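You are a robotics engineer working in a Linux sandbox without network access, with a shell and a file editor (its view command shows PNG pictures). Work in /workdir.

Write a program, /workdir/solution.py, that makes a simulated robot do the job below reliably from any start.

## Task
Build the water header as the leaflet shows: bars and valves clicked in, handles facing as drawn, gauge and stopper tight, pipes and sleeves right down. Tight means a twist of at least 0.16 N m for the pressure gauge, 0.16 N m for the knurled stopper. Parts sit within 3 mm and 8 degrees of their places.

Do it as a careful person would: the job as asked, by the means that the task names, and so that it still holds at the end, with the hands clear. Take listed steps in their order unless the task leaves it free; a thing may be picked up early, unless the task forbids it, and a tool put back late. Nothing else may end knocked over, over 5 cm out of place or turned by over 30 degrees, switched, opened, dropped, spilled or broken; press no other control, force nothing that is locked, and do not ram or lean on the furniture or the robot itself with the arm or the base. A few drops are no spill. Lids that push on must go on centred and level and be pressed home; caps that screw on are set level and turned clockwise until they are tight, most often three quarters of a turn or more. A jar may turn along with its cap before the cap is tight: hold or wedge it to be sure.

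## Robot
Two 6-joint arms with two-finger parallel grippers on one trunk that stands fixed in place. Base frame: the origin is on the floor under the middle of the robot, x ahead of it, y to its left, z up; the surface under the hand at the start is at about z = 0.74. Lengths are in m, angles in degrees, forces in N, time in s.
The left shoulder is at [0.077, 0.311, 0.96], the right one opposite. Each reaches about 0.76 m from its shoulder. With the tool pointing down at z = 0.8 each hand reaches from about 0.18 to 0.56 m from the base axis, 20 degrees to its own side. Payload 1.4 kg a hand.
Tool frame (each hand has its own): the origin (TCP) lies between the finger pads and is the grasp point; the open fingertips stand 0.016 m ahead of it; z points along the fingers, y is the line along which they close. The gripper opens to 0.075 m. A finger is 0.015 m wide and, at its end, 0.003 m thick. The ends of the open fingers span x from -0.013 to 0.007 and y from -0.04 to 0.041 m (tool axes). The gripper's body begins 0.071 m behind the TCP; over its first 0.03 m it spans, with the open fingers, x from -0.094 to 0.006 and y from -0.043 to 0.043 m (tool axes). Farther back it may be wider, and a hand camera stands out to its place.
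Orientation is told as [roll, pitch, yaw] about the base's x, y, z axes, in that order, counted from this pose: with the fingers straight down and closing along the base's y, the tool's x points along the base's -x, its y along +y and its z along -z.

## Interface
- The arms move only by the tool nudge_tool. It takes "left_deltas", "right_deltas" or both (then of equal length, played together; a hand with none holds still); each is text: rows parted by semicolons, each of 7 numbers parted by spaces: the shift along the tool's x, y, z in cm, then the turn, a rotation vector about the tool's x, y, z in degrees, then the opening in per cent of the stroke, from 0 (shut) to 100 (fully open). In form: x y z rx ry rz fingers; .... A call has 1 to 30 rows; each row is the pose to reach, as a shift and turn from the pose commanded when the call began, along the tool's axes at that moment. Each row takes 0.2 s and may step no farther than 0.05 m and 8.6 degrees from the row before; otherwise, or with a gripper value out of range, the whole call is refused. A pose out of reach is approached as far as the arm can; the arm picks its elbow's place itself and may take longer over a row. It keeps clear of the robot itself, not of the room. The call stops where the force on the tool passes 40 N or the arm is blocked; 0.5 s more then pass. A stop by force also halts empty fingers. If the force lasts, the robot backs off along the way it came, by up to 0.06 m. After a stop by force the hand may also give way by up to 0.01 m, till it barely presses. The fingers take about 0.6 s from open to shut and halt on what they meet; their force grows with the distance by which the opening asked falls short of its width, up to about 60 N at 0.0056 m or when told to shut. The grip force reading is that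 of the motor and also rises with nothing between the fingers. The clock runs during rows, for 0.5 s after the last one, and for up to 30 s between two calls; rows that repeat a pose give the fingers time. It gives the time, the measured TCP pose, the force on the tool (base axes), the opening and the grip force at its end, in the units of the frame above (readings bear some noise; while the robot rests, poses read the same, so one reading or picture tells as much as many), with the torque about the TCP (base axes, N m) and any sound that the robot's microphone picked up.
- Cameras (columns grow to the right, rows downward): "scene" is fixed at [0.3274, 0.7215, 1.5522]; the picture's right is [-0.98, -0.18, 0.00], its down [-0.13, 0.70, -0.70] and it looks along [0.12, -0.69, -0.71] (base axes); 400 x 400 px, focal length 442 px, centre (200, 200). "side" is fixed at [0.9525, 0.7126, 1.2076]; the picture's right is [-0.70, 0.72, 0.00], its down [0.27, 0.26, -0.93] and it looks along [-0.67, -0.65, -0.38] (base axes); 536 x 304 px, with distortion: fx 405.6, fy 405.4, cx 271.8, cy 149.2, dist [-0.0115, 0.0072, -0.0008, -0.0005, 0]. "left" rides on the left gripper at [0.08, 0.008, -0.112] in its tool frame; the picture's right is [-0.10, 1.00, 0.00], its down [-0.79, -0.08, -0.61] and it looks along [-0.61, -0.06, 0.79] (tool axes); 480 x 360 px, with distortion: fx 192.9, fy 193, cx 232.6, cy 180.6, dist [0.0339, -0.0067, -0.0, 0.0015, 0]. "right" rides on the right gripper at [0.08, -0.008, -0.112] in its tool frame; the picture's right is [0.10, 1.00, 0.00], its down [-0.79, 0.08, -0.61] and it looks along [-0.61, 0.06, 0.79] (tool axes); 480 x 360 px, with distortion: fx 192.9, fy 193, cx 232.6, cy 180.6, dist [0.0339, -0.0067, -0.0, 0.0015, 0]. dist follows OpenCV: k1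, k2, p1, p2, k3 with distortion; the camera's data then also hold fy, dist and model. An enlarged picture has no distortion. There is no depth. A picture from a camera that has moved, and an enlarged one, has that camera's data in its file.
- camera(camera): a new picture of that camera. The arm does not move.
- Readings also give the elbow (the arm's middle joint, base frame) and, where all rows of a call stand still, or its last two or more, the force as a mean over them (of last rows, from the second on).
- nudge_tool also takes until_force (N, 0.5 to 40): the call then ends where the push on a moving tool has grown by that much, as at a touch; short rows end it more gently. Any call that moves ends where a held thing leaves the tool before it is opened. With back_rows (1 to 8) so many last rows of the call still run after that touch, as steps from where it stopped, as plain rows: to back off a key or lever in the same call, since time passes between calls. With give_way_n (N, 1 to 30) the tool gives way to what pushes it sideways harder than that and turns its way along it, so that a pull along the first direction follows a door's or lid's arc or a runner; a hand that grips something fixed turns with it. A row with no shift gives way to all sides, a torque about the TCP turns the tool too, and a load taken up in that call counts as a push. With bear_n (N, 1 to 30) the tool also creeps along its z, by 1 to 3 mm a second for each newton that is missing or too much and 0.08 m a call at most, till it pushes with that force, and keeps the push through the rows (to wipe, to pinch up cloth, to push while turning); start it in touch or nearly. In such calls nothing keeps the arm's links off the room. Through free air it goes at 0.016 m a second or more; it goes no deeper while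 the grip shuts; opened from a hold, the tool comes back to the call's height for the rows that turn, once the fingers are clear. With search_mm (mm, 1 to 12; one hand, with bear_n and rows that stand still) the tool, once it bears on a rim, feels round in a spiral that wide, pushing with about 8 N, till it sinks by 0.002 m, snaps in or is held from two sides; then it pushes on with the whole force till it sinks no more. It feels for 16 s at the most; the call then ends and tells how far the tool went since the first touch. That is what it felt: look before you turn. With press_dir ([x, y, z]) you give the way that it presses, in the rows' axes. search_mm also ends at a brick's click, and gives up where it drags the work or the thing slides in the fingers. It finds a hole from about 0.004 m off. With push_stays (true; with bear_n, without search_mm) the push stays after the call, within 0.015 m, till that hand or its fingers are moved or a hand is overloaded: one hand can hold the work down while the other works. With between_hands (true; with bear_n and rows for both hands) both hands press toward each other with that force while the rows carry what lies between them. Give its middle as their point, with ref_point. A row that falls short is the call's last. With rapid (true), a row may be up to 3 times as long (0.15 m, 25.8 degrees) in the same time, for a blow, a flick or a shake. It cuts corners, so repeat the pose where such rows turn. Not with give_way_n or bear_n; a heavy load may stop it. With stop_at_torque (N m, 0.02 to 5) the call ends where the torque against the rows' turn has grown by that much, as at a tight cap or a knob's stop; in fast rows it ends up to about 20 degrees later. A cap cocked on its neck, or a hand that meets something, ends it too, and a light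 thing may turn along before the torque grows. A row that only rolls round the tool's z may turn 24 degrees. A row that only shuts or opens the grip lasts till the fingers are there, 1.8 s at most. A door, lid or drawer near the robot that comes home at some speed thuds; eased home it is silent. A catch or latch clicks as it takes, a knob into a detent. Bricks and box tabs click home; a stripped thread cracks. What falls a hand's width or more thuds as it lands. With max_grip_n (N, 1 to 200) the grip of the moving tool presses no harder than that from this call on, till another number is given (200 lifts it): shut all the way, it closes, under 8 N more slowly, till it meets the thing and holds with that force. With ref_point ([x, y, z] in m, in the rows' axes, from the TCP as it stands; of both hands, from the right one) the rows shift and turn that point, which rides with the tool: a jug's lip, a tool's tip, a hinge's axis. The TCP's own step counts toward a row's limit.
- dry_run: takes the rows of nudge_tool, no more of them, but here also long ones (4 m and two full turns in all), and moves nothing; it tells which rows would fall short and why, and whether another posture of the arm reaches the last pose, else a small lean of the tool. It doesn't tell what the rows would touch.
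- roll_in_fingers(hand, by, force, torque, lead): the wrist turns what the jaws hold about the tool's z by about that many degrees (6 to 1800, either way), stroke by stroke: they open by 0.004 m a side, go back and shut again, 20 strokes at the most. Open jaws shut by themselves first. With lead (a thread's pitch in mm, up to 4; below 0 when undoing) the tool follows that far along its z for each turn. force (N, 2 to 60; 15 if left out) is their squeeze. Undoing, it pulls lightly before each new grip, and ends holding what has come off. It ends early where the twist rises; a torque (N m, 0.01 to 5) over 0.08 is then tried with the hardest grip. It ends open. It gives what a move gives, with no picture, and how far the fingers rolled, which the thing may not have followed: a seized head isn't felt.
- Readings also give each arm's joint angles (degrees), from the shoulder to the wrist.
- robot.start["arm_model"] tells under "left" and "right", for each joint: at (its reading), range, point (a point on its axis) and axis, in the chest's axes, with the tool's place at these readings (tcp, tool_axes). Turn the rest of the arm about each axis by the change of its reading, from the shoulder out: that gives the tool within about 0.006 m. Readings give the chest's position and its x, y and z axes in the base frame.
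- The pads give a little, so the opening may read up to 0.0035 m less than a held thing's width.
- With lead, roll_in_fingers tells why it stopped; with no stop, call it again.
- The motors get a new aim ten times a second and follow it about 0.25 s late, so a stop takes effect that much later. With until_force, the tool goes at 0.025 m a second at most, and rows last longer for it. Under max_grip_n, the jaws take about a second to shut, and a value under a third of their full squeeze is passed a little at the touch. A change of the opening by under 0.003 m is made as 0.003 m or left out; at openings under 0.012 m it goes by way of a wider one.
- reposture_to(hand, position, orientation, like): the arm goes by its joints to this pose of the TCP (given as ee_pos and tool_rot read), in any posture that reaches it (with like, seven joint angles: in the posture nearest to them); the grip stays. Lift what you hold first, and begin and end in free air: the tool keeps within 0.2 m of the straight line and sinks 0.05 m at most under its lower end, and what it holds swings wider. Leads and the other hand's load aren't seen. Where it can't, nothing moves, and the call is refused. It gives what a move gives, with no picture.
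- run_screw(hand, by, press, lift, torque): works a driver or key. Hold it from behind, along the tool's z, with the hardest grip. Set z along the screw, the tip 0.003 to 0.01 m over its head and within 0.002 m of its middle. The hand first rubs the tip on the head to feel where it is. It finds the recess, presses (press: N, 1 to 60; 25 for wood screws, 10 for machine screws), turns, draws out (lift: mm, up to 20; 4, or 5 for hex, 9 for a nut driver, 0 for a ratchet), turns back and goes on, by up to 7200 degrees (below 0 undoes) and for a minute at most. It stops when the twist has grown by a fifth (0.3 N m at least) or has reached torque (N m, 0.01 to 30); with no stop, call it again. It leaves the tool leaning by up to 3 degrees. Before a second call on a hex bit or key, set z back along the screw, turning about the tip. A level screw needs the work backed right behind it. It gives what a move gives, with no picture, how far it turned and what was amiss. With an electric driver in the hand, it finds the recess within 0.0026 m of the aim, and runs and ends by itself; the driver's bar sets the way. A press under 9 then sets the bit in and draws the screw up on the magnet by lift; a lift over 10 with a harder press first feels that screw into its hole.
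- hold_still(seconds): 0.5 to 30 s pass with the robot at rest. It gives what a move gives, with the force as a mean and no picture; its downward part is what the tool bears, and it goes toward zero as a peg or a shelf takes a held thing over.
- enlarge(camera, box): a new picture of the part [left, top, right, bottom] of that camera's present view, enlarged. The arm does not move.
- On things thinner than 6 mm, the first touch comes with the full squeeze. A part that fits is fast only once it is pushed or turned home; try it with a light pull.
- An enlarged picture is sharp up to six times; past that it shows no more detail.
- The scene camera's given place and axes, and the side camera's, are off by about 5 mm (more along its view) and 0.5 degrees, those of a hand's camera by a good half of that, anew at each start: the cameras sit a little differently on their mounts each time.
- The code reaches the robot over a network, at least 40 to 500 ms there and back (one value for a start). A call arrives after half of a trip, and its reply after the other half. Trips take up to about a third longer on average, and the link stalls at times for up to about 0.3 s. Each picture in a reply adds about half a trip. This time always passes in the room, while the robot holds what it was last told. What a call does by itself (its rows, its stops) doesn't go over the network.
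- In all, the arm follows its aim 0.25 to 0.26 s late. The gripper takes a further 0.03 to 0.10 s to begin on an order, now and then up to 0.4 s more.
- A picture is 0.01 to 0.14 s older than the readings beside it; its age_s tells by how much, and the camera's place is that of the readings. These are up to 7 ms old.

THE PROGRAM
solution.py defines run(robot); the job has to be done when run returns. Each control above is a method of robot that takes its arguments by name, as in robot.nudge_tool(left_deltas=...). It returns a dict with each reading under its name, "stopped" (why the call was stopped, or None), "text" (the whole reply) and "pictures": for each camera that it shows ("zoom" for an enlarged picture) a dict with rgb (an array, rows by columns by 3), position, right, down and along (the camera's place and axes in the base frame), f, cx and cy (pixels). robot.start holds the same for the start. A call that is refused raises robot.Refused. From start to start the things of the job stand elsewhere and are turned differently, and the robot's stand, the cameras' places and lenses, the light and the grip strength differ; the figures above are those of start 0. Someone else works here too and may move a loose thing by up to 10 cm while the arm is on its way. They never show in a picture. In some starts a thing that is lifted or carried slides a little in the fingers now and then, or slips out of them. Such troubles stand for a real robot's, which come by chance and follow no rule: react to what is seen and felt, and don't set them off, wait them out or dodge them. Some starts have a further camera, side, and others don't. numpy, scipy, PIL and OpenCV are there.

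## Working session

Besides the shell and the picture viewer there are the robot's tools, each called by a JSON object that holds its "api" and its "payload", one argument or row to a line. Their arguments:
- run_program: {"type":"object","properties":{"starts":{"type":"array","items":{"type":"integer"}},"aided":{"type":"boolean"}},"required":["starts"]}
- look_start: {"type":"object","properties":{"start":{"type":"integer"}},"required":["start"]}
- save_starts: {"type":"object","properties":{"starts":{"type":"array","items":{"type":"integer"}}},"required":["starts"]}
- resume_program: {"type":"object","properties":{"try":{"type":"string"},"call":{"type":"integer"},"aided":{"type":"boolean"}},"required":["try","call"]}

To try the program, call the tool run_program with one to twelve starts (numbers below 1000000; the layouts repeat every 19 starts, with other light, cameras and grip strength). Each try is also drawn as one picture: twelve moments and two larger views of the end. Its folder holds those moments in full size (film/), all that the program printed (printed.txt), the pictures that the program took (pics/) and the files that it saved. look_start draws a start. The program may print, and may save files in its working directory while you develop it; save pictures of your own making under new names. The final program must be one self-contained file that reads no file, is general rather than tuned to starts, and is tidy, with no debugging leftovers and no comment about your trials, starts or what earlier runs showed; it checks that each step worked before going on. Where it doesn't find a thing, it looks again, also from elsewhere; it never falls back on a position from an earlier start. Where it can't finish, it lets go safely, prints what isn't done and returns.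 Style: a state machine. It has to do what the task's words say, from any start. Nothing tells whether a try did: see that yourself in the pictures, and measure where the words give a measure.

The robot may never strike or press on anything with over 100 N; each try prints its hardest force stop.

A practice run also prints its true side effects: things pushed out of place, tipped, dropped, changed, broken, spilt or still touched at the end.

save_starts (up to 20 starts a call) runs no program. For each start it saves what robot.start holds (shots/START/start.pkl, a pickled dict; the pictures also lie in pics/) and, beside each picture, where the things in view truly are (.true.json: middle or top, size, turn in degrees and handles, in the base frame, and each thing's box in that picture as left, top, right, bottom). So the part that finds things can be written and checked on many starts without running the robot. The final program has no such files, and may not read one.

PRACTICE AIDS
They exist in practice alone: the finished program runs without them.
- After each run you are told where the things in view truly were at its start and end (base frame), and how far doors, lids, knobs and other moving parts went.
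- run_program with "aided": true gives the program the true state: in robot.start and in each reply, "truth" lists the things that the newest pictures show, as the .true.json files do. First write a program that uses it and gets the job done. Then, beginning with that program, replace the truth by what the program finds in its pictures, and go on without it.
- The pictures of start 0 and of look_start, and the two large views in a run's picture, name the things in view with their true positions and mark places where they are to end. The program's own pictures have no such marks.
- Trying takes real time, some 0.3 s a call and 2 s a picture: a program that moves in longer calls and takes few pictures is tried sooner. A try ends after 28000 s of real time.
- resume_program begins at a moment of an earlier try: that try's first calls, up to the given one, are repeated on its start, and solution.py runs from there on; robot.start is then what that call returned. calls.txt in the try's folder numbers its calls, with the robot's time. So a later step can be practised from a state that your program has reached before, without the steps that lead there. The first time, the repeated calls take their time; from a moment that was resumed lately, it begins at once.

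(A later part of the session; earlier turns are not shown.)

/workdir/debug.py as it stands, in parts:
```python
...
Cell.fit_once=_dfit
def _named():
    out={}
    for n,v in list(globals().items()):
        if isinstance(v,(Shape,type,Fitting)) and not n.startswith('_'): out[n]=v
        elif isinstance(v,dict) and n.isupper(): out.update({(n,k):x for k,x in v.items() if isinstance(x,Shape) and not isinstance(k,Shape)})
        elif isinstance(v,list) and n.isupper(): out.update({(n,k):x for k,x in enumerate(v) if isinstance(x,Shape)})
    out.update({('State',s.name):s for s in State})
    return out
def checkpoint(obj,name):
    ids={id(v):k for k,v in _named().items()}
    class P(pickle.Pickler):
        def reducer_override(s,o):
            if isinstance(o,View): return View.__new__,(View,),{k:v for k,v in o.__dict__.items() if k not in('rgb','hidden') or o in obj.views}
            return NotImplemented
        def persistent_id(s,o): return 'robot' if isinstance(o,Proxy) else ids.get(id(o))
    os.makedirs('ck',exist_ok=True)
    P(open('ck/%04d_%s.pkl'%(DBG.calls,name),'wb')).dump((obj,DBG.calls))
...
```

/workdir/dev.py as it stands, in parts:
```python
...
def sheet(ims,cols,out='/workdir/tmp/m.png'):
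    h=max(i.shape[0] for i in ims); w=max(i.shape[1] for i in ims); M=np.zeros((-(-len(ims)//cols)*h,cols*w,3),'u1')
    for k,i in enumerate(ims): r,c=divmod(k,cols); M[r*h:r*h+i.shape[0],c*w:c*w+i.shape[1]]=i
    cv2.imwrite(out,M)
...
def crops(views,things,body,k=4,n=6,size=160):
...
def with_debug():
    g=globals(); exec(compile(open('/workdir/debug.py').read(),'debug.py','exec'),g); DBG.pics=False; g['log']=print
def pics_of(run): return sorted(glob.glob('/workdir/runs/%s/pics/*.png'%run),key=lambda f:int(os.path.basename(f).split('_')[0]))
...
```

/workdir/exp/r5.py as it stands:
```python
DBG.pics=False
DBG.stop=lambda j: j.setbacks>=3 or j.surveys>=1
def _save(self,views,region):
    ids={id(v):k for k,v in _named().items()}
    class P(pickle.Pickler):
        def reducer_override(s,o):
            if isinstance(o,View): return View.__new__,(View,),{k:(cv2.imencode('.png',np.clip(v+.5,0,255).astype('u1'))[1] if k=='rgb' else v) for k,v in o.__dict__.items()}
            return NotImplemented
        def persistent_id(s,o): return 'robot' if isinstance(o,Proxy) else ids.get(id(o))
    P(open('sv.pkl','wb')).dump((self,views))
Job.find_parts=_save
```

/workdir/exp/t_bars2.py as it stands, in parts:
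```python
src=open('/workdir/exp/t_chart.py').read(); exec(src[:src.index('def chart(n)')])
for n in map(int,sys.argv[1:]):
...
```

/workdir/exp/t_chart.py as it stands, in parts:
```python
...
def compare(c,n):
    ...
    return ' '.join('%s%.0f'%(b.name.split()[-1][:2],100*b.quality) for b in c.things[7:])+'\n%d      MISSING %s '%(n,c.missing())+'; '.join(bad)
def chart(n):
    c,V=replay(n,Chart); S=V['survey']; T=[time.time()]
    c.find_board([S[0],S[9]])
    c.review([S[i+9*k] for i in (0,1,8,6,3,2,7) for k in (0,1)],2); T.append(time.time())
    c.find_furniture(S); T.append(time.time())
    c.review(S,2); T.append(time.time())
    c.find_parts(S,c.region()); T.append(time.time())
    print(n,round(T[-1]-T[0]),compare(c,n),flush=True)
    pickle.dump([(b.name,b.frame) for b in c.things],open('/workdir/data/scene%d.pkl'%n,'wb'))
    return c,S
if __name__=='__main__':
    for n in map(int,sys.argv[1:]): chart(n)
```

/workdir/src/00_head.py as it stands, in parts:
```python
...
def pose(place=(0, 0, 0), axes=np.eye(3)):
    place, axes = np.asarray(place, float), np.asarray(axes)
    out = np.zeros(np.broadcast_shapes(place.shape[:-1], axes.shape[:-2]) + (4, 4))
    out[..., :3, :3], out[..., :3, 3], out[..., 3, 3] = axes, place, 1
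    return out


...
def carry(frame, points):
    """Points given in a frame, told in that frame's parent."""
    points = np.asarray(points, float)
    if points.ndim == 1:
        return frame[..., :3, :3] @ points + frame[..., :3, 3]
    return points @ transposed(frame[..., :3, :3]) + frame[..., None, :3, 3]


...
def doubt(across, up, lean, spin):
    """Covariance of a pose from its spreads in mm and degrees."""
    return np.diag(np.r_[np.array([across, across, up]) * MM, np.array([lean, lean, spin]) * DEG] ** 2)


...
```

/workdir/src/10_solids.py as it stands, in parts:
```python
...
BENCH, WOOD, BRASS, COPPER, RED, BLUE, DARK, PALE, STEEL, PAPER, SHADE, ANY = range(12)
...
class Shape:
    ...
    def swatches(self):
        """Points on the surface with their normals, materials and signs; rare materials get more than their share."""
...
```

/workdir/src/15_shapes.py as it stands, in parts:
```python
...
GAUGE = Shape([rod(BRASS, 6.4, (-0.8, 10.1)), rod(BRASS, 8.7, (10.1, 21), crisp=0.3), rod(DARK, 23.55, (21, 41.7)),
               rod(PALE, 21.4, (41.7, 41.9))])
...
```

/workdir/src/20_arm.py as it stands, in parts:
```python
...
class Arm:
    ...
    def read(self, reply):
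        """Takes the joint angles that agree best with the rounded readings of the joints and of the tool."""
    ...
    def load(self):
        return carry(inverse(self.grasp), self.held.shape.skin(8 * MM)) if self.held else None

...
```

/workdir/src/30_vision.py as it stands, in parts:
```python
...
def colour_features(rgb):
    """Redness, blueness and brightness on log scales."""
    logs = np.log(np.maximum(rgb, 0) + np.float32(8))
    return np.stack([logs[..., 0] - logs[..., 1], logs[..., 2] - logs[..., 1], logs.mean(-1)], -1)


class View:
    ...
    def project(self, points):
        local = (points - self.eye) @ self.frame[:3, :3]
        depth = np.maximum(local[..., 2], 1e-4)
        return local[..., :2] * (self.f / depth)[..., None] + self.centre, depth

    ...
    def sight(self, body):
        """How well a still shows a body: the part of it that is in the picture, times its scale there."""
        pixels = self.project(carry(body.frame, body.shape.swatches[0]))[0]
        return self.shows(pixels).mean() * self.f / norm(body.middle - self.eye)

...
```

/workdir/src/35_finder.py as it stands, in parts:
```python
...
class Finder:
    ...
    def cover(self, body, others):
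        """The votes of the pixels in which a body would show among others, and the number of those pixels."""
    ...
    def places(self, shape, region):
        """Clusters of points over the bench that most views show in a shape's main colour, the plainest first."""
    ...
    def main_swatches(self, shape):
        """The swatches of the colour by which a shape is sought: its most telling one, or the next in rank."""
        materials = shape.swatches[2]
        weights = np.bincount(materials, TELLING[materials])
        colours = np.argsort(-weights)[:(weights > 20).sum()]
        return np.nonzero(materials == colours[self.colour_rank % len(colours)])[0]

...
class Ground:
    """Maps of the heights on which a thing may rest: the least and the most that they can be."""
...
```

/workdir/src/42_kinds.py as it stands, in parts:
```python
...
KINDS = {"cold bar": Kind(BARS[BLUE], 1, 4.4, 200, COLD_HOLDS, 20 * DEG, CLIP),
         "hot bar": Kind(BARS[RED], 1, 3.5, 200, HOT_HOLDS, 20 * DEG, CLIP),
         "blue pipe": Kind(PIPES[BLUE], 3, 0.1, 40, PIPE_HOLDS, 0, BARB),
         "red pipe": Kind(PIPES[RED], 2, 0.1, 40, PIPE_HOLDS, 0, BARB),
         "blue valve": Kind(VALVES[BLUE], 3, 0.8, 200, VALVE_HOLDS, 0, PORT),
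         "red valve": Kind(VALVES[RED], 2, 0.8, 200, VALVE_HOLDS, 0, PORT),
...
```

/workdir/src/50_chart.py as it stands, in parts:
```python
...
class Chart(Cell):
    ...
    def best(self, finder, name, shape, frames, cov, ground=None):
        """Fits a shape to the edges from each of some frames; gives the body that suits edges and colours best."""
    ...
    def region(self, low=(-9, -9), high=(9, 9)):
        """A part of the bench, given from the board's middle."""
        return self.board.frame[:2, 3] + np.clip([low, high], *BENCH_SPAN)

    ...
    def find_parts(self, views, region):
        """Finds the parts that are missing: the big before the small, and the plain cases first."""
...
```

{"api": "run_program", "payload": {
  "starts": [301,358,377,400,401,402,403,404,405,406,407,408]
}}

```text
start 301: the program ran to its end; ended at 133 s after 84 calls; force stops 0; side effects: none; picture: runs/055_start301/film.png
truly, at the start (base frame, m): blue pipe stub middle [0.458, 0.509, 0.796], turned -67.0 degrees; copper sleeve middle [0.453, -0.357, 0.75], turned -13.0 degrees; blue pipe stub middle [0.477, 0.462, 0.796], turned -67.0 degrees; copper sleeve middle [0.425, -0.27, 0.764], turned -90.0 degrees; blue pipe stub middle [0.497, 0.416, 0.796], turned -67.0 degrees; copper sleeve middle [0.425, -0.22, 0.764], turned -90.0 degrees; red pipe stub middle [0.516, 0.37, 0.796], turned -67.0 degrees; copper sleeve middle [0.425, -0.17, 0.764], turned -90.0 degrees; red pipe stub middle [0.535, 0.324, 0.796], turned -67.0 degrees; copper sleeve middle [0.448, -0.096, 0.764], turned 161.0 degrees; cold water bar middle [0.286, 0.356, 0.761], turned -80.0 degrees; blue handled valve middle [0.494, -0.12, 0.778], turned -90.0 degrees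; blue handled valve middle [0.494, -0.17, 0.778], turned -90.0 degrees; blue handled valve middle [0.494, -0.22, 0.778], turned -90.0 degrees; hot water bar middle [0.41, 0.483, 0.77], turned 126.0 degrees; red handled valve middle [0.494, -0.27, 0.778], turned -90.0 degrees
truly, at the end (base frame, m): blue pipe stub middle [0.458, 0.509, 0.796], turned -67.0 degrees; copper sleeve middle [0.453, -0.357, 0.75], turned -13.0 degrees; blue pipe stub middle [0.477, 0.462, 0.796], turned -67.0 degrees; copper sleeve middle [0.425, -0.27, 0.764], turned -90.0 degrees; blue pipe stub middle [0.497, 0.416, 0.796], turned -67.0 degrees; copper sleeve middle [0.425, -0.22, 0.764], turned -90.0 degrees; red pipe stub middle [0.516, 0.37, 0.796], turned -67.0 degrees; copper sleeve middle [0.425, -0.17, 0.764], turned -90.0 degrees; red pipe stub middle [0.535, 0.324, 0.796], turned -67.0 degrees; copper sleeve middle [0.448, -0.096, 0.764], turned 161.0 degrees; cold water bar middle [0.286, 0.356, 0.761], turned -80.0 degrees; blue handled valve middle [0.494, -0.12, 0.778], turned -90.0 degrees; blue handled valve middle [0.494, -0.17, 0.778], turned -90.0 degrees; blue handled valve middle [0.494, -0.22, 0.778], turned -90.0 degrees; hot water bar middle [0.41, 0.483, 0.77], turned 126.0 degrees; red handled valve middle [0.494, -0.27, 0.778], turned -90.0 degrees

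start 358: the program ran to its end; ended at 107 s after 72 calls; force stops 0; side effects: none; picture: runs/055_start358/film.png
truly, at the start (base frame, m): blue pipe stub middle [0.458, 0.509, 0.796], turned -67.0 degrees; copper sleeve middle [0.453, -0.357, 0.75], turned -13.0 degrees; blue pipe stub middle [0.477, 0.462, 0.796], turned -67.0 degrees; copper sleeve middle [0.425, -0.27, 0.764], turned -90.0 degrees; blue pipe stub middle [0.497, 0.416, 0.796], turned -67.0 degrees; copper sleeve middle [0.425, -0.22, 0.764], turned -90.0 degrees; red pipe stub middle [0.516, 0.37, 0.796], turned -67.0 degrees; copper sleeve middle [0.425, -0.17, 0.764], turned -90.0 degrees; red pipe stub middle [0.535, 0.324, 0.796], turned -67.0 degrees; copper sleeve middle [0.448, -0.096, 0.764], turned 161.0 degrees; cold water bar middle [0.286, 0.356, 0.761], turned -80.0 degrees; blue handled valve middle [0.494, -0.12, 0.778], turned -90.0 degrees; blue handled valve middle [0.494, -0.17, 0.778], turned -90.0 degrees; blue handled valve middle [0.494, -0.22, 0.778], turned -90.0 degrees; hot water bar middle [0.41, 0.483, 0.77], turned 126.0 degrees; red handled valve middle [0.494, -0.27, 0.778], turned -90.0 degrees
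truly, at the end (base frame, m): blue pipe stub middle [0.458, 0.509, 0.796], turned -67.0 degrees; copper sleeve middle [0.453, -0.357, 0.75], turned -13.0 degrees; blue pipe stub middle [0.477, 0.462, 0.796], turned -67.0 degrees; copper sleeve middle [0.425, -0.27, 0.764], turned -90.0 degrees; blue pipe stub middle [0.497, 0.416, 0.796], turned -67.0 degrees; copper sleeve middle [0.425, -0.22, 0.764], turned -90.0 degrees; red pipe stub middle [0.516, 0.37, 0.796], turned -67.0 degrees; copper sleeve middle [0.425, -0.17, 0.764], turned -90.0 degrees; red pipe stub middle [0.535, 0.324, 0.796], turned -67.0 degrees; copper sleeve middle [0.448, -0.096, 0.764], turned 161.0 degrees; cold water bar middle [0.286, 0.356, 0.761], turned -80.0 degrees; blue handled valve middle [0.494, -0.12, 0.778], turned -90.0 degrees; blue handled valve middle [0.494, -0.17, 0.778], turned -90.0 degrees; blue handled valve middle [0.494, -0.22, 0.778], turned -90.0 degrees; hot water bar middle [0.41, 0.483, 0.77], turned 126.0 degrees; red handled valve middle [0.494, -0.27, 0.778], turned -90.0 degrees

start 377: the program ran to its end; ended at 118 s after 74 calls; force stops 0; side effects: none; picture: runs/055_start377/film.png
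truly, at the start (base frame, m): blue pipe stub middle [0.458, 0.509, 0.796], turned -67.0 degrees; copper sleeve middle [0.453, -0.357, 0.75], turned -13.0 degrees; blue pipe stub middle [0.477, 0.462, 0.796], turned -67.0 degrees; copper sleeve middle [0.425, -0.27, 0.764], turned -90.0 degrees; blue pipe stub middle [0.497, 0.416, 0.796], turned -67.0 degrees; copper sleeve middle [0.425, -0.22, 0.764], turned -90.0 degrees; red pipe stub middle [0.516, 0.37, 0.796], turned -67.0 degrees; copper sleeve middle [0.425, -0.17, 0.764], turned -90.0 degrees; red pipe stub middle [0.535, 0.324, 0.796], turned -67.0 degrees; copper sleeve middle [0.448, -0.096, 0.764], turned 161.0 degrees; cold water bar middle [0.286, 0.356, 0.761], turned -80.0 degrees; blue handled valve middle [0.494, -0.12, 0.778], turned -90.0 degrees; blue handled valve middle [0.494, -0.17, 0.778], turned -90.0 degrees; blue handled valve middle [0.494, -0.22, 0.778], turned -90.0 degrees; hot water bar middle [0.41, 0.483, 0.77], turned 126.0 degrees; red handled valve middle [0.494, -0.27, 0.778], turned -90.0 degrees
truly, at the end (base frame, m): blue pipe stub middle [0.458, 0.509, 0.796], turned -67.0 degrees; copper sleeve middle [0.453, -0.357, 0.75], turned -13.0 degrees; blue pipe stub middle [0.477, 0.462, 0.796], turned -67.0 degrees; copper sleeve middle [0.425, -0.27, 0.764], turned -90.0 degrees; blue pipe stub middle [0.497, 0.416, 0.796], turned -67.0 degrees; copper sleeve middle [0.425, -0.22, 0.764], turned -90.0 degrees; red pipe stub middle [0.516, 0.37, 0.796], turned -67.0 degrees; copper sleeve middle [0.425, -0.17, 0.764], turned -90.0 degrees; red pipe stub middle [0.535, 0.324, 0.796], turned -67.0 degrees; copper sleeve middle [0.448, -0.096, 0.764], turned 161.0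 degrees; cold water bar middle [0.286, 0.356, 0.761], turned -80.0 degrees; blue handled valve middle [0.494, -0.12, 0.778], turned -90.0 degrees; blue handled valve middle [0.494, -0.17, 0.778], turned -90.0 degrees; blue handled valve middle [0.494, -0.22, 0.778], turned -90.0 degrees; hot water bar middle [0.41, 0.483, 0.77], turned 126.0 degrees; red handled valve middle [0.494, -0.27, 0.778], turned -90.0 degrees

start 400: the program ran to its end; ended at 109 s after 82 calls; force stops 0; side effects: none; picture: runs/055_start400/film.png
truly, at the start (base frame, m): blue pipe stub middle [0.575, 0.45, 0.796], turned -90.0 degrees; copper sleeve middle [0.444, -0.407, 0.749], turned -28.0 degrees; blue pipe stub middle [0.575, 0.4, 0.796], turned -90.0 degrees; copper sleeve middle [0.425, -0.32, 0.764], turned -90.0 degrees; blue pipe stub middle [0.575, 0.35, 0.796], turned -90.0 degrees; copper sleeve middle [0.425, -0.27, 0.764], turned -90.0 degrees; red pipe stub middle [0.575, 0.3, 0.796], turned -90.0 degrees; copper sleeve middle [0.425, -0.22, 0.764], turned -90.0 degrees; red pipe stub middle [0.575, 0.25, 0.796], turned -90.0 degrees; copper sleeve middle [0.468, -0.128, 0.748], turned 88.0 degrees; cold water bar middle [0.352, 0.253, 0.754], turned 113.0 degrees; blue handled valve middle [0.494, -0.17, 0.778], turned -90.0 degrees; blue handled valve middle [0.494, -0.22, 0.778], turned -90.0 degrees; blue handled valve middle [0.494, -0.27, 0.778], turned -90.0 degrees; hot water bar middle [0.497, 0.174, 0.768], turned 105.0 degrees; red handled valve middle [0.494, -0.32, 0.778], turned -90.0 degrees
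truly, at the end (base frame, m): blue pipe stub middle [0.575, 0.45, 0.796], turned -90.0 degrees; copper sleeve middle [0.444, -0.407, 0.749], turned -28.0 degrees; blue pipe stub middle [0.575, 0.4, 0.796], turned -90.0 degrees; copper sleeve middle [0.425, -0.32, 0.764], turned -90.0 degrees; blue pipe stub middle [0.575, 0.35, 0.796], turned -90.0 degrees; copper sleeve middle [0.425, -0.27, 0.764], turned -90.0 degrees; red pipe stub middle [0.575, 0.3, 0.796], turned -90.0 degrees; copper sleeve middle [0.425, -0.22, 0.764], turned -90.0 degrees; red pipe stub middle [0.575, 0.25, 0.796], turned -90.0 degrees; copper sleeve middle [0.468, -0.128, 0.748], turned 88.0 degrees; cold water bar middle [0.352, 0.253, 0.754], turned 113.0 degrees; blue handled valve middle [0.494, -0.17, 0.778], turned -90.0 degrees; blue handled valve middle [0.494, -0.22, 0.778], turned -90.0 degrees; blue handled valve middle [0.494, -0.27, 0.778], turned -90.0 degrees; hot water bar middle [0.497, 0.174, 0.768], turned 105.0 degrees; red handled valve middle [0.494, -0.32, 0.778], turned -90.0 degrees

start 401: the program ran to its end; ended at 115 s after 80 calls; force stops 0; side effects: none; picture: runs/055_start401/film.png
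truly, at the start (base frame, m): blue pipe stub middle [0.604, 0.375, 0.796], turned -108.0 degrees; copper sleeve middle [0.439, -0.449, 0.764], turned -89.0 degrees; blue pipe stub middle [0.589, 0.327, 0.796], turned -108.0 degrees; copper sleeve middle [0.438, -0.399, 0.764], turned -89.0 degrees; blue pipe stub middle [0.574, 0.28, 0.796], turned -108.0 degrees; copper sleeve middle [0.437, -0.349, 0.764], turned -89.0 degrees; red pipe stub middle [0.558, 0.232, 0.796], turned -108.0 degrees; copper sleeve middle [0.436, -0.299, 0.764], turned -89.0 degrees; red pipe stub middle [0.543, 0.185, 0.796], turned -108.0 degrees; copper sleeve middle [0.435, -0.249, 0.764], turned -89.0 degrees; cold water bar middle [0.33, 0.308, 0.763], turned -58.0 degrees; blue handled valve middle [0.542, -0.174, 0.774], turned -162.0 degrees; blue handled valve middle [0.505, -0.297, 0.778], turned -89.0 degrees; blue handled valve middle [0.506, -0.347, 0.778], turned -89.0 degrees; hot water bar middle [0.503, 0.304, 0.777], turned -108.0 degrees; red handled valve middle [0.507, -0.397, 0.778], turned -89.0 degrees
truly, at the end (base frame, m): blue pipe stub middle [0.604, 0.375, 0.796], turned -108.0 degrees; copper sleeve middle [0.439, -0.449, 0.764], turned -89.0 degrees; blue pipe stub middle [0.589, 0.327, 0.796], turned -108.0 degrees; copper sleeve middle [0.438, -0.399, 0.764], turned -89.0 degrees; blue pipe stub middle [0.574, 0.28, 0.796], turned -108.0 degrees; copper sleeve middle [0.437, -0.349, 0.764], turned -89.0 degrees; red pipe stub middle [0.558, 0.232, 0.796], turned -108.0 degrees; copper sleeve middle [0.436, -0.299, 0.764], turned -89.0 degrees; red pipe stub middle [0.543, 0.185, 0.796], turned -108.0 degrees; copper sleeve middle [0.435, -0.249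, 0.764], turned -89.0 degrees; cold water bar middle [0.33, 0.308, 0.763], turned -58.0 degrees; blue handled valve middle [0.542, -0.174, 0.774], turned -162.0 degrees; blue handled valve middle [0.505, -0.297, 0.778], turned -89.0 degrees; blue handled valve middle [0.506, -0.347, 0.778], turned -89.0 degrees; hot water bar middle [0.503, 0.304, 0.777], turned -108.0 degrees; red handled valve middle [0.507, -0.397, 0.778], turned -89.0 degrees

start 402: the program ran to its end; ended at 94 s after 66 calls; force stops 0; side effects: none; picture: runs/055_start402/film.png
truly, at the start (base frame, m): blue pipe stub middle [0.546, 0.499, 0.796], turned -79.0 degrees; copper sleeve middle [0.368, -0.386, 0.764], turned -99.0 degrees; blue pipe stub middle [0.556, 0.45, 0.796], turned -79.0 degrees; copper sleeve middle [0.375, -0.336, 0.764], turned -99.0 degrees; blue pipe stub middle [0.565, 0.401, 0.796], turned -79.0 degrees; copper sleeve middle [0.383, -0.287, 0.764], turned -99.0 degrees; red pipe stub middle [0.574, 0.352, 0.796], turned -79.0 degrees; copper sleeve middle [0.4, -0.209, 0.764], turned -91.0 degrees; red pipe stub middle [0.584, 0.303, 0.796], turned -79.0 degrees; copper sleeve middle [0.495, -0.042, 0.76], turned 164.0 degrees; cold water bar middle [0.369, 0.259, 0.76], turned -65.0 degrees; blue handled valve middle [0.467, -0.199, 0.778], turned -99.0 degrees; blue handled valve middle [0.459, -0.248, 0.778], turned -99.0 degrees; blue handled valve middle [0.451, -0.297, 0.778], turned -99.0 degrees; hot water bar middle [0.491, 0.388, 0.777], turned -79.0 degrees; red handled valve middle [0.443, -0.347, 0.778], turned -99.0 degrees
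truly, at the end (base frame, m): blue pipe stub middle [0.546, 0.499, 0.796], turned -79.0 degrees; copper sleeve middle [0.368, -0.386, 0.764], turned -99.0 degrees; blue pipe stub middle [0.556, 0.45, 0.796], turned -79.0 degrees; copper sleeve middle [0.375, -0.336, 0.764], turned -99.0 degrees; blue pipe stub middle [0.565, 0.401, 0.796], turned -79.0 degrees; copper sleeve middle [0.383, -0.287, 0.764], turned -99.0 degrees; red pipe stub middle [0.574, 0.352, 0.796], turned -79.0 degrees; copper sleeve middle [0.4, -0.209, 0.764], turned -91.0 degrees; red pipe stub middle [0.584, 0.303, 0.796], turned -79.0 degrees; copper sleeve middle [0.495, -0.042, 0.76], turned 164.0 degrees; cold water bar middle [0.369, 0.259, 0.76], turned -65.0 degrees; blue handled valve middle [0.467, -0.199, 0.778], turned -99.0 degrees; blue handled valve middle [0.459, -0.248, 0.778], turned -99.0 degrees; blue handled valve middle [0.451, -0.297, 0.778], turned -99.0 degrees; hot water bar middle [0.491, 0.388, 0.777], turned -79.0 degrees; red handled valve middle [0.443, -0.347, 0.778], turned -99.0 degrees

start 403: the program ran to its end; ended at 116 s after 76 calls; force stops 0; side effects: none; picture: runs/055_start403/film.png
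truly, at the start (base frame, m): blue pipe stub middle [0.592, 0.501, 0.796], turned -89.0 degrees; copper sleeve middle [0.415, -0.39, 0.764], turned -86.0 degrees; blue pipe stub middle [0.593, 0.451, 0.796], turned -89.0 degrees; copper sleeve middle [0.411, -0.34, 0.764], turned -86.0 degrees; blue pipe stub middle [0.593, 0.401, 0.796], turned -89.0 degrees; copper sleeve middle [0.408, -0.29, 0.764], turned -86.0 degrees; red pipe stub middle [0.594, 0.351, 0.796], turned -89.0 degrees; copper sleeve middle [0.405, -0.24, 0.764], turned -86.0 degrees; red pipe stub middle [0.594, 0.301, 0.796], turned -89.0 degrees; copper sleeve middle [0.451, -0.13, 0.748], turned 7.0 degrees; cold water bar middle [0.34, 0.387, 0.762], turned -42.0 degrees; blue handled valve middle [0.47, -0.186, 0.778], turned -86.0 degrees; blue handled valve middle [0.474, -0.236, 0.778], turned -86.0 degrees; blue handled valve middle [0.477, -0.285, 0.778], turned -86.0 degrees; hot water bar middle [0.519, 0.332, 0.77], turned 96.0 degrees; red handled valve middle [0.48, -0.335, 0.778], turned -86.0 degrees
truly, at the end (base frame, m): blue pipe stub middle [0.592, 0.501, 0.796], turned -89.0 degrees; copper sleeve middle [0.415, -0.39, 0.764], turned -86.0 degrees; blue pipe stub middle [0.593, 0.451, 0.796], turned -89.0 degrees; copper sleeve middle [0.411, -0.34, 0.764], turned -86.0 degrees; blue pipe stub middle [0.593, 0.401, 0.796], turned -89.0 degrees; copper sleeve middle [0.408, -0.29, 0.764], turned -86.0 degrees; red pipe stub middle [0.594, 0.351, 0.796], turned -89.0 degrees; copper sleeve middle [0.405, -0.24, 0.764], turned -86.0 degrees; red pipe stub middle [0.594, 0.301, 0.796], turned -89.0 degrees; copper sleeve middle [0.451, -0.13, 0.748], turned 7.0 degrees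; cold water bar middle [0.34, 0.387, 0.762], turned -42.0 degrees; blue handled valve middle [0.47, -0.186, 0.778], turned -86.0 degrees; blue handled valve middle [0.474, -0.236, 0.778], turned -86.0 degrees; blue handled valve middle [0.477, -0.285, 0.778], turned -86.0 degrees; hot water bar middle [0.519, 0.332, 0.77], turned 96.0 degrees; red handled valve middle [0.48, -0.335, 0.778], turned -86.0 degrees

start 404: the program ran to its end; ended at 110 s after 72 calls; force stops 0; side effects: none; picture: runs/055_start404/film.png
truly, at the start (base frame, m): blue pipe stub middle [0.617, 0.439, 0.796], turned -104.0 degrees; copper sleeve middle [0.432, -0.41, 0.749], turned -178.0 degrees; blue pipe stub middle [0.605, 0.39, 0.796], turned -104.0 degrees; copper sleeve middle [0.425, -0.32, 0.764], turned -90.0 degrees; blue pipe stub middle [0.593, 0.341, 0.796], turned -104.0 degrees; copper sleeve middle [0.425, -0.27, 0.764], turned -90.0 degrees; red pipe stub middle [0.581, 0.293, 0.796], turned -104.0 degrees; copper sleeve middle [0.425, -0.22, 0.764], turned -90.0 degrees; red pipe stub middle [0.57, 0.244, 0.796], turned -104.0 degrees; copper sleeve middle [0.425, -0.17, 0.764], turned -90.0 degrees; cold water bar middle [0.396, 0.4, 0.766], turned 29.0 degrees; blue handled valve middle [0.494, -0.17, 0.778], turned -90.0 degrees; blue handled valve middle [0.494, -0.22, 0.778], turned -90.0 degrees; blue handled valve middle [0.494, -0.27, 0.778], turned -90.0 degrees; hot water bar middle [0.521, 0.36, 0.777], turned -104.0 degrees; red handled valve middle [0.494, -0.32, 0.778], turned -90.0 degrees
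truly, at the end (base frame, m): blue pipe stub middle [0.617, 0.439, 0.796], turned -104.0 degrees; copper sleeve middle [0.432, -0.41, 0.749], turned -178.0 degrees; blue pipe stub middle [0.605, 0.39, 0.796], turned -104.0 degrees; copper sleeve middle [0.425, -0.32, 0.764], turned -90.0 degrees; blue pipe stub middle [0.593, 0.341, 0.796], turned -104.0 degrees; copper sleeve middle [0.425, -0.27, 0.764], turned -90.0 degrees; red pipe stub middle [0.581, 0.293, 0.796], turned -104.0 degrees; copper sleeve middle [0.425, -0.22, 0.764], turned -90.0 degrees; red pipe stub middle [0.57, 0.244, 0.796], turned -104.0 degrees; copper sleeve middle [0.425, -0.17, 0.764], turned -90.0 degrees; cold water bar middle [0.396, 0.4, 0.766], turned 29.0 degrees; blue handled valve middle [0.494, -0.17, 0.778], turned -90.0 degrees; blue handled valve middle [0.494, -0.22, 0.778], turned -90.0 degrees; blue handled valve middle [0.494, -0.27, 0.778], turned -90.0 degrees; hot water bar middle [0.521, 0.36, 0.777], turned -104.0 degrees; red handled valve middle [0.494, -0.32, 0.778], turned -90.0 degrees

start 405: the program ran to its end; ended at 100 s after 70 calls; force stops 0; side effects: none; picture: runs/055_start405/film.png
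truly, at the start (base frame, m): blue pipe stub middle [0.494, 0.483, 0.796], turned -81.0 degrees; copper sleeve middle [0.425, -0.37, 0.764], turned -90.0 degrees; blue pipe stub middle [0.501, 0.433, 0.796], turned -81.0 degrees; copper sleeve middle [0.425, -0.32, 0.764], turned -90.0 degrees; blue pipe stub middle [0.509, 0.384, 0.796], turned -81.0 degrees; copper sleeve middle [0.425, -0.27, 0.764], turned -90.0 degrees; red pipe stub middle [0.517, 0.334, 0.796], turned -81.0 degrees; copper sleeve middle [0.425, -0.22, 0.764], turned -90.0 degrees; red pipe stub middle [0.525, 0.285, 0.796], turned -81.0 degrees; copper sleeve middle [0.425, -0.17, 0.764], turned -90.0 degrees; cold water bar middle [0.34, 0.21, 0.767], turned 64.0 degrees; blue handled valve middle [0.46, -0.118, 0.774], turned 165.0 degrees; blue handled valve middle [0.494, -0.22, 0.778], turned -90.0 degrees; blue handled valve middle [0.494, -0.27, 0.778], turned -90.0 degrees; hot water bar middle [0.441, 0.302, 0.77], turned -84.0 degrees; red handled valve middle [0.494, -0.32, 0.778], turned -90.0 degrees
truly, at the end (base frame, m): blue pipe stub middle [0.494, 0.483, 0.796], turned -81.0 degrees; copper sleeve middle [0.425, -0.37, 0.764], turned -90.0 degrees; blue pipe stub middle [0.501, 0.433, 0.796], turned -81.0 degrees; copper sleeve middle [0.425, -0.32, 0.764], turned -90.0 degrees; blue pipe stub middle [0.509, 0.384, 0.796], turned -81.0 degrees; copper sleeve middle [0.425, -0.27, 0.764], turned -90.0 degrees; red pipe stub middle [0.517, 0.334, 0.796], turned -81.0 degrees; copper sleeve middle [0.425, -0.22, 0.764], turned -90.0 degrees; red pipe stub middle [0.525, 0.285, 0.796], turned -81.0 degrees; copper sleeve middle [0.425, -0.17, 0.764], turned -90.0 degrees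; cold water bar middle [0.34, 0.21, 0.767], turned 64.0 degrees; blue handled valve middle [0.46, -0.118, 0.774], turned 165.0 degrees; blue handled valve middle [0.494, -0.22, 0.778], turned -90.0 degrees; blue handled valve middle [0.494, -0.27, 0.778], turned -90.0 degrees; hot water bar middle [0.441, 0.302, 0.77], turned -84.0 degrees; red handled valve middle [0.494, -0.32, 0.778], turned -90.0 degrees

start 406: the program ran to its end; ended at 91 s after 66 calls; force stops 0; side effects: none; picture: runs/055_start406/film.png
truly, at the start (base frame, m): blue pipe stub middle [0.586, 0.446, 0.796], turned -91.0 degrees; copper sleeve middle [0.394, -0.39, 0.749], turned -15.0 degrees; blue pipe stub middle [0.585, 0.396, 0.796], turned -91.0 degrees; copper sleeve middle [0.362, -0.297, 0.764], turned -96.0 degrees; blue pipe stub middle [0.584, 0.346, 0.796], turned -91.0 degrees; copper sleeve middle [0.367, -0.247, 0.764], turned -96.0 degrees; red pipe stub middle [0.583, 0.296, 0.796], turned -91.0 degrees; copper sleeve middle [0.372, -0.198, 0.764], turned -96.0 degrees; red pipe stub middle [0.582, 0.246, 0.796], turned -91.0 degrees; copper sleeve middle [0.377, -0.148, 0.764], turned -96.0 degrees; cold water bar middle [0.389, 0.363, 0.761], turned 90.0 degrees; blue handled valve middle [0.485, -0.12, 0.775], turned 73.0 degrees; blue handled valve middle [0.441, -0.205, 0.778], turned -96.0 degrees; blue handled valve middle [0.436, -0.254, 0.778], turned -96.0 degrees; hot water bar middle [0.53, 0.234, 0.77], turned 80.0 degrees; red handled valve middle [0.431, -0.304, 0.778], turned -96.0 degrees
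truly, at the end (base frame, m): blue pipe stub middle [0.586, 0.446, 0.796], turned -91.0 degrees; copper sleeve middle [0.394, -0.39, 0.749], turned -15.0 degrees; blue pipe stub middle [0.585, 0.396, 0.796], turned -91.0 degrees; copper sleeve middle [0.362, -0.297, 0.764], turned -96.0 degrees; blue pipe stub middle [0.584, 0.346, 0.796], turned -91.0 degrees; copper sleeve middle [0.367, -0.247, 0.764], turned -96.0 degrees; red pipe stub middle [0.583, 0.296, 0.796], turned -91.0 degrees; copper sleeve middle [0.372, -0.198, 0.764], turned -96.0 degrees; red pipe stub middle [0.582, 0.246, 0.796], turned -91.0 degrees; copper sleeve middle [0.377, -0.148, 0.764], turned -96.0 degrees; cold water bar middle [0.389, 0.363, 0.761], turned 90.0 degrees; blue handled valve middle [0.485, -0.12, 0.775], turned 73.0 degrees; blue handled valve middle [0.441, -0.205, 0.778], turned -96.0 degrees; blue handled valve middle [0.436, -0.254, 0.778], turned -96.0 degrees; hot water bar middle [0.53, 0.234, 0.77], turned 80.0 degrees; red handled valve middle [0.431, -0.304, 0.778], turned -96.0 degrees

start 407: the program ran to its end; ended at 88 s after 64 calls; force stops 0; side effects: none; picture: runs/055_start407/film.png
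truly, at the start (base frame, m): blue pipe stub middle [0.49, 0.508, 0.796], turned -78.0 degrees; copper sleeve middle [0.475, -0.32, 0.764], turned -90.0 degrees; blue pipe stub middle [0.5, 0.459, 0.796], turned -78.0 degrees; copper sleeve middle [0.475, -0.27, 0.764], turned -90.0 degrees; blue pipe stub middle [0.511, 0.41, 0.796], turned -78.0 degrees; copper sleeve middle [0.475, -0.22, 0.764], turned -90.0 degrees; red pipe stub middle [0.521, 0.361, 0.796], turned -78.0 degrees; copper sleeve middle [0.475, -0.17, 0.764], turned -90.0 degrees; red pipe stub middle [0.532, 0.313, 0.796], turned -78.0 degrees; copper sleeve middle [0.475, -0.12, 0.764], turned -90.0 degrees; cold water bar middle [0.299, 0.265, 0.76], turned 153.0 degrees; blue handled valve middle [0.586, -0.062, 0.768], turned -159.0 degrees; blue handled valve middle [0.544, -0.17, 0.778], turned -90.0 degrees; blue handled valve middle [0.544, -0.22, 0.778], turned -90.0 degrees; hot water bar middle [0.437, 0.396, 0.777], turned -78.0 degrees; red handled valve middle [0.544, -0.27, 0.778], turned -90.0 degrees
truly, at the end (base frame, m): blue pipe stub middle [0.49, 0.508, 0.796], turned -78.0 degrees; copper sleeve middle [0.475, -0.32, 0.764], turned -90.0 degrees; blue pipe stub middle [0.5, 0.459, 0.796], turned -78.0 degrees; copper sleeve middle [0.475, -0.27, 0.764], turned -90.0 degrees; blue pipe stub middle [0.511, 0.41, 0.796], turned -78.0 degrees; copper sleeve middle [0.475, -0.22, 0.764], turned -90.0 degrees; red pipe stub middle [0.521, 0.361, 0.796], turned -78.0 degrees; copper sleeve middle [0.475, -0.17, 0.764], turned -90.0 degrees; red pipe stub middle [0.532, 0.313, 0.796], turned -78.0 degrees; copper sleeve middle [0.475, -0.12, 0.764], turned -90.0 degrees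; cold water bar middle [0.299, 0.265, 0.76], turned 153.0 degrees; blue handled valve middle [0.586, -0.062, 0.768], turned -159.0 degrees; blue handled valve middle [0.544, -0.17, 0.778], turned -90.0 degrees; blue handled valve middle [0.544, -0.22, 0.778], turned -90.0 degrees; hot water bar middle [0.437, 0.396, 0.777], turned -78.0 degrees; red handled valve middle [0.544, -0.27, 0.778], turned -90.0 degrees

start 408: the program ran to its end; ended at 101 s after 68 calls; force stops 0; side effects: none; picture: runs/055_start408/film.png
truly, at the start (base frame, m): blue pipe stub middle [0.45, 0.53, 0.796], turned -64.0 degrees; copper sleeve middle [0.438, -0.335, 0.764], turned -137.0 degrees; blue pipe stub middle [0.472, 0.485, 0.796], turned -64.0 degrees; copper sleeve middle [0.425, -0.27, 0.764], turned -90.0 degrees; blue pipe stub middle [0.494, 0.439, 0.796], turned -64.0 degrees; copper sleeve middle [0.425, -0.22, 0.764], turned -90.0 degrees; red pipe stub middle [0.516, 0.394, 0.796], turned -64.0 degrees; copper sleeve middle [0.425, -0.17, 0.764], turned -90.0 degrees; red pipe stub middle [0.537, 0.349, 0.796], turned -64.0 degrees; copper sleeve middle [0.425, -0.12, 0.764], turned -90.0 degrees; cold water bar middle [0.362, 0.319, 0.77], turned -70.0 degrees; blue handled valve middle [0.458, -0.067, 0.774], turned -165.0 degrees; blue handled valve middle [0.494, -0.17, 0.778], turned -90.0 degrees; blue handled valve middle [0.494, -0.22, 0.778], turned -90.0 degrees; hot water bar middle [0.461, 0.377, 0.77], turned -55.0 degrees; red handled valve middle [0.494, -0.27, 0.778], turned -90.0 degrees
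truly, at the end (base frame, m): blue pipe stub middle [0.45, 0.53, 0.796], turned -64.0 degrees; copper sleeve middle [0.438, -0.335, 0.764], turned -137.0 degrees; blue pipe stub middle [0.472, 0.485, 0.796], turned -64.0 degrees; copper sleeve middle [0.425, -0.27, 0.764], turned -90.0 degrees; blue pipe stub middle [0.494, 0.439, 0.796], turned -64.0 degrees; copper sleeve middle [0.425, -0.22, 0.764], turned -90.0 degrees; red pipe stub middle [0.516, 0.394, 0.796], turned -64.0 degrees; copper sleeve middle [0.425, -0.17, 0.764], turned -90.0 degrees; red pipe stub middle [0.537, 0.349, 0.796], turned -64.0 degrees; copper sleeve middle [0.425, -0.12, 0.764], turned -90.0 degrees; cold water bar middle [0.362, 0.319, 0.77], turned -70.0 degrees; blue handled valve middle [0.458, -0.067, 0.774], turned -165.0 degrees; blue handled valve middle [0.494, -0.17, 0.778], turned -90.0 degrees; blue handled valve middle [0.494, -0.22, 0.778], turned -90.0 degrees; hot water bar middle [0.461, 0.377, 0.77], turned -55.0 degrees; red handled valve middle [0.494, -0.27, 0.778], turned -90.0 degrees
```

```bash
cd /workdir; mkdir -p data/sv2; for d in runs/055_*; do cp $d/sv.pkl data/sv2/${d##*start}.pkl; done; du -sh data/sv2
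cat > exp/t_sv2.py <<'EOF'
src=open('/workdir/exp/t_chart.py').read(); exec(src[:src.index('def chart(n)')])
dbg=open('/workdir/debug.py').read(); exec(dbg[dbg.index('def _named'):dbg.index('def checkpoint')])
def load2(n):
    names=_named()
    class U(pickle.Unpickler):
        def persistent_load(s,k): return None if k=='robot' else names[k]
    c,S=U(open('/workdir/data/sv2/%d.pkl'%n,'rb')).load()
    for v in S: v.rgb=cv2.imdecode(v.rgb,1).astype(np.float32)
    return c,S
if __name__=='__main__' and len(sys.argv)>1:
    for n in map(int,sys.argv[1:]):
        c,S=load2(n); t=time.time(); c.find_parts(S,c.region()); c.things=[None]*(7-sum(b.name not in KINDS for b in c.things))+c.things
        c.things=[b or c.board for b in c.things]
        print(n,round(time.time()-t),compare(c,n%19).replace('\n%d '%(n%19),'\n%d '%n),flush=True)
EOF
time ./T exp/t_sv2.py 301 358 377 $(seq 400 408) | cut -c1-200
```

```text
87M	data/sv2
301 34 ba33 ba30 pi60 pi58 pi32 pi29 st55 va37 va35 va33 va26 va28 sl31 sl30 sl28 sl25 sl20 pi17
301      MISSING ['gauge'] sleeve e6 dz-2 tilt 0/90 q0.20
358 21 ba48 ba43 pi62 pi59 pi47 pi41 pi40 ga53 st59 va38 va36 va33 va25 va28 sl30 sl27 sl25 sl18 sl12
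358      MISSING [] sleeve e2 dz1 tilt 73/90 q0.25
377 21 ba39 ba38 pi61 pi61 pi46 pi43 pi37 ga51 st52 va36 va35 va32 va26 sl32 va27 sl24 sl23 sl24 sl22
377      MISSING [] 
400 19 ba33 ba32 pi64 pi59 pi49 pi47 pi44 ga54 va45 va36 va32 va31 st43 va28 sl36 sl36 sl30 sl18 sl17
400      MISSING [] sleeve e4 dz1 tilt 15/90 q0.17
401 22 ba51 ba49 pi73 pi63 pi54 pi55 pi60 ga58 va41 va48 st60 va41 va44 va35 sl34 sl33 sl30 sl29 sl25
401      MISSING [] 
402 20 ba43 ba44 pi67 pi64 pi56 pi52 pi49 ga53 va47 va42 va38 va37 va35 sl28 sl30 sl31 sl26 sl28 st21
402      MISSING [] 
403 17 ba52 ba47 pi69 pi71 pi59 pi55 pi52 ga54 st64 va46 va43 va39 va41 va35 sl33 sl31 sl29 sl27 sl26
403      MISSING [] 
404 22 ba48 ba47 pi68 pi65 pi55 pi56 pi49 ga43 va37 va32 va29 va28 va24 sl27 st31 sl21 sl22 sl21 sl25
404      MISSING [] 
405 20 ba39 ba36 pi65 pi62 pi43 pi47 pi46 ga55 va47 va38 va39 st52 va38 va33 sl37 sl24 sl24 sl24 sl19
405      MISSING [] 
406 22 ba39 ba32 pi61 pi57 pi47 pi46 pi45 ga36 va42 va37 va35 va29 st41 sl40 sl34 sl28 sl28 va20 sl20
406      MISSING [] 
407 18 ba48 ba41 pi62 pi64 pi51 pi49 pi44 ga53 va41 va37 va36 st47 sl42 va28 va27 sl39 sl37 sl37 sl34
407      MISSING [] 
408 21 ba43 ba43 pi63 pi62 pi54 pi59 pi50 ga53 st57 va33 va37 va38 va34 va30 sl29 sl28 sl26 sl16 sl14
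408      MISSING [] 
real	2m13.351s
user	4m16.771s
sys	0m0.339s
```

```bash
cd /workdir; cat > tmp/g.py <<'EOF'
import sys; sys.argv=sys.argv[:1]
exec(open('/workdir/exp/t_sv2.py').read())
c,S=load2(301)
real=c.missing; c.missing=lambda names=KINDS:[x for x in real(names) if x!='gauge']
c.find_parts(S,c.region()); c.missing=real
finder,ground=c.finder(S),Ground(c.things)
for finder.colour_rank in (0,1):
    print('rank',finder.colour_rank,GAUGE.swatches[2][finder.main_swatches(GAUGE)[0]])
    for _,seeds in zip(range(10),finder.places(GAUGE,c.region())): print('  place',seeds.mean(0)*1e3,len(seeds))
frames=pose(np.array([[.693+dx,-.132+dy,.741] for dx in(-.004,.004) for dy in (-.004,.004)]))
b=c.best(finder,'gauge',GAUGE,frames,doubt(2,2,5,5),ground); print(b.middle,b.quality,b.support,finder.cover(b,c.things))
ims=crops(S,c.things,b,n=6,size=200); vs=sorted(finder.views,key=lambda v:-v.sight(b))[:6]
for m in (DARK,PALE):
  for v in vs:
    votes=finder.votes[finder.views.index(v)]; p,d=v.project(b.middle); r=3*b.shape.size*v.f/d; s=100/r
    M=np.array([[s,0,100-s*p[0]],[0,s,100-s*p[1]]]); im=cv2.warpAffine((votes[...,m].astype(int)+128).astype('u1'),M,(200,200),flags=cv2.INTER_NEAREST)
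    ims.append(cv2.cvtColor(im[::-1,::-1].copy(),cv2.COLOR_GRAY2BGR))
for v in vs:
    out=[]
    for P in ([0,0,.042],[-.0235,0,.031],[-.06,0,0],[.0,-.06,0]):
        p=v.project(carry(b.frame,np.array(P)))[0].round().astype(int); p=np.clip(p,2,v.size-3); rgb=v.rgb[p[1]-1:p[1]+2,p[0]-1:p[0]+2].mean((0,1)); out.append('%s %s'%(rgb.round(0),colour_features(rgb)-v.tint))
    print(v.tint,*out,sep=' | ')
sheet(ims,6)
EOF
python tmp/g.py
```

```text
rank 0 7
  place [425.04  75.38 755.59] 100
  place [564.89 612.31 753.15] 36
  place [208.93 618.31 809.31] 59
  place [484.56 462.07 814.76] 7
  place [415.76 626.7  745.26] 16
  place [625.26 656.53 747.6 ] 4
  place [427.44 485.12 803.32] 18
  place [541.15 642.04 749.46] 12
  place [413.7  458.28 819.08] 29
  place [331.87 509.78 808.53] 17
rank 1 6
  place [ 683.42 -128.88  763.03] 972
  place [282.4  293.49 757.  ] 112
  place [409.94 435.57 784.27] 139
  place [ 705.25 -142.89  747.49] 63
  place [320.77 348.8  765.25] 48
  place [ 505.53 -487.35  811.32] 259
  place [291.12 240.76 749.99] 42
  place [380.21 473.46 786.88] 105
  place [441.18 405.31 761.78] 5
  place [269.57 353.02 754.28] 35
[ 0.69 -0.13  0.76] -0.14241039227898575 0.5006570516846235 (np.float64(-1070.476), np.float64(3448.1999999999994))
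[ 0.21 -0.3   4.47] | [90. 74. 57.] [-0.04  0.07 -0.08] | [24. 17. 10.] [ 0.04 -0.02 -1.29] | [93. 67. 41.] [ 0.08 -0.13 -0.19] | [64. 43. 23.] [ 0.14 -0.21 -0.59]
[ 0.21 -0.3   4.74] | [95. 81. 65.] [-0.07  0.1  -0.26] | [22. 15.  9.] [ 0.02 -0.02 -1.61] | [97. 71. 44.] [ 0.07 -0.11 -0.41] | [63. 41. 22.] [ 0.15 -0.21 -0.89]
[ 0.21 -0.3   4.64] | [91. 74. 58.] [-0.03  0.08 -0.24] | [21. 15.  8.] [ 0.02 -0.05 -1.56] | [84. 60. 35.] [ 0.09 -0.15 -0.48] | [60. 40. 21.] [ 0.14 -0.19 -0.82]
[ 0.27 -0.39  4.53] | [106.  91.  73.] [-0.12  0.2   0.05] | [25. 17.  9.] [ 0.02  0.03 -1.33] | [88. 63. 37.] [ 0.03 -0.07 -0.32] | [65. 42. 23.] [ 0.11 -0.1  -0.65]
[ 0.27 -0.39  4.51] | [110.  95.  76.] [-0.13  0.19  0.1 ] | [28. 19. 10.] [-0.01 -0.03 -1.26] | [83. 59. 33.] [ 0.04 -0.09 -0.37] | [61. 40. 20.] [ 0.1  -0.13 -0.7 ]
[ 0.27 -0.39  4.58] | [123. 107.  95.] [-0.14  0.27  0.17] | [41. 28. 16.] [ 0.04 -0.01 -1.03] | [92. 59. 36.] [ 0.13 -0.04 -0.38] | [62. 40. 23.] [ 0.1  -0.05 -0.73]
```

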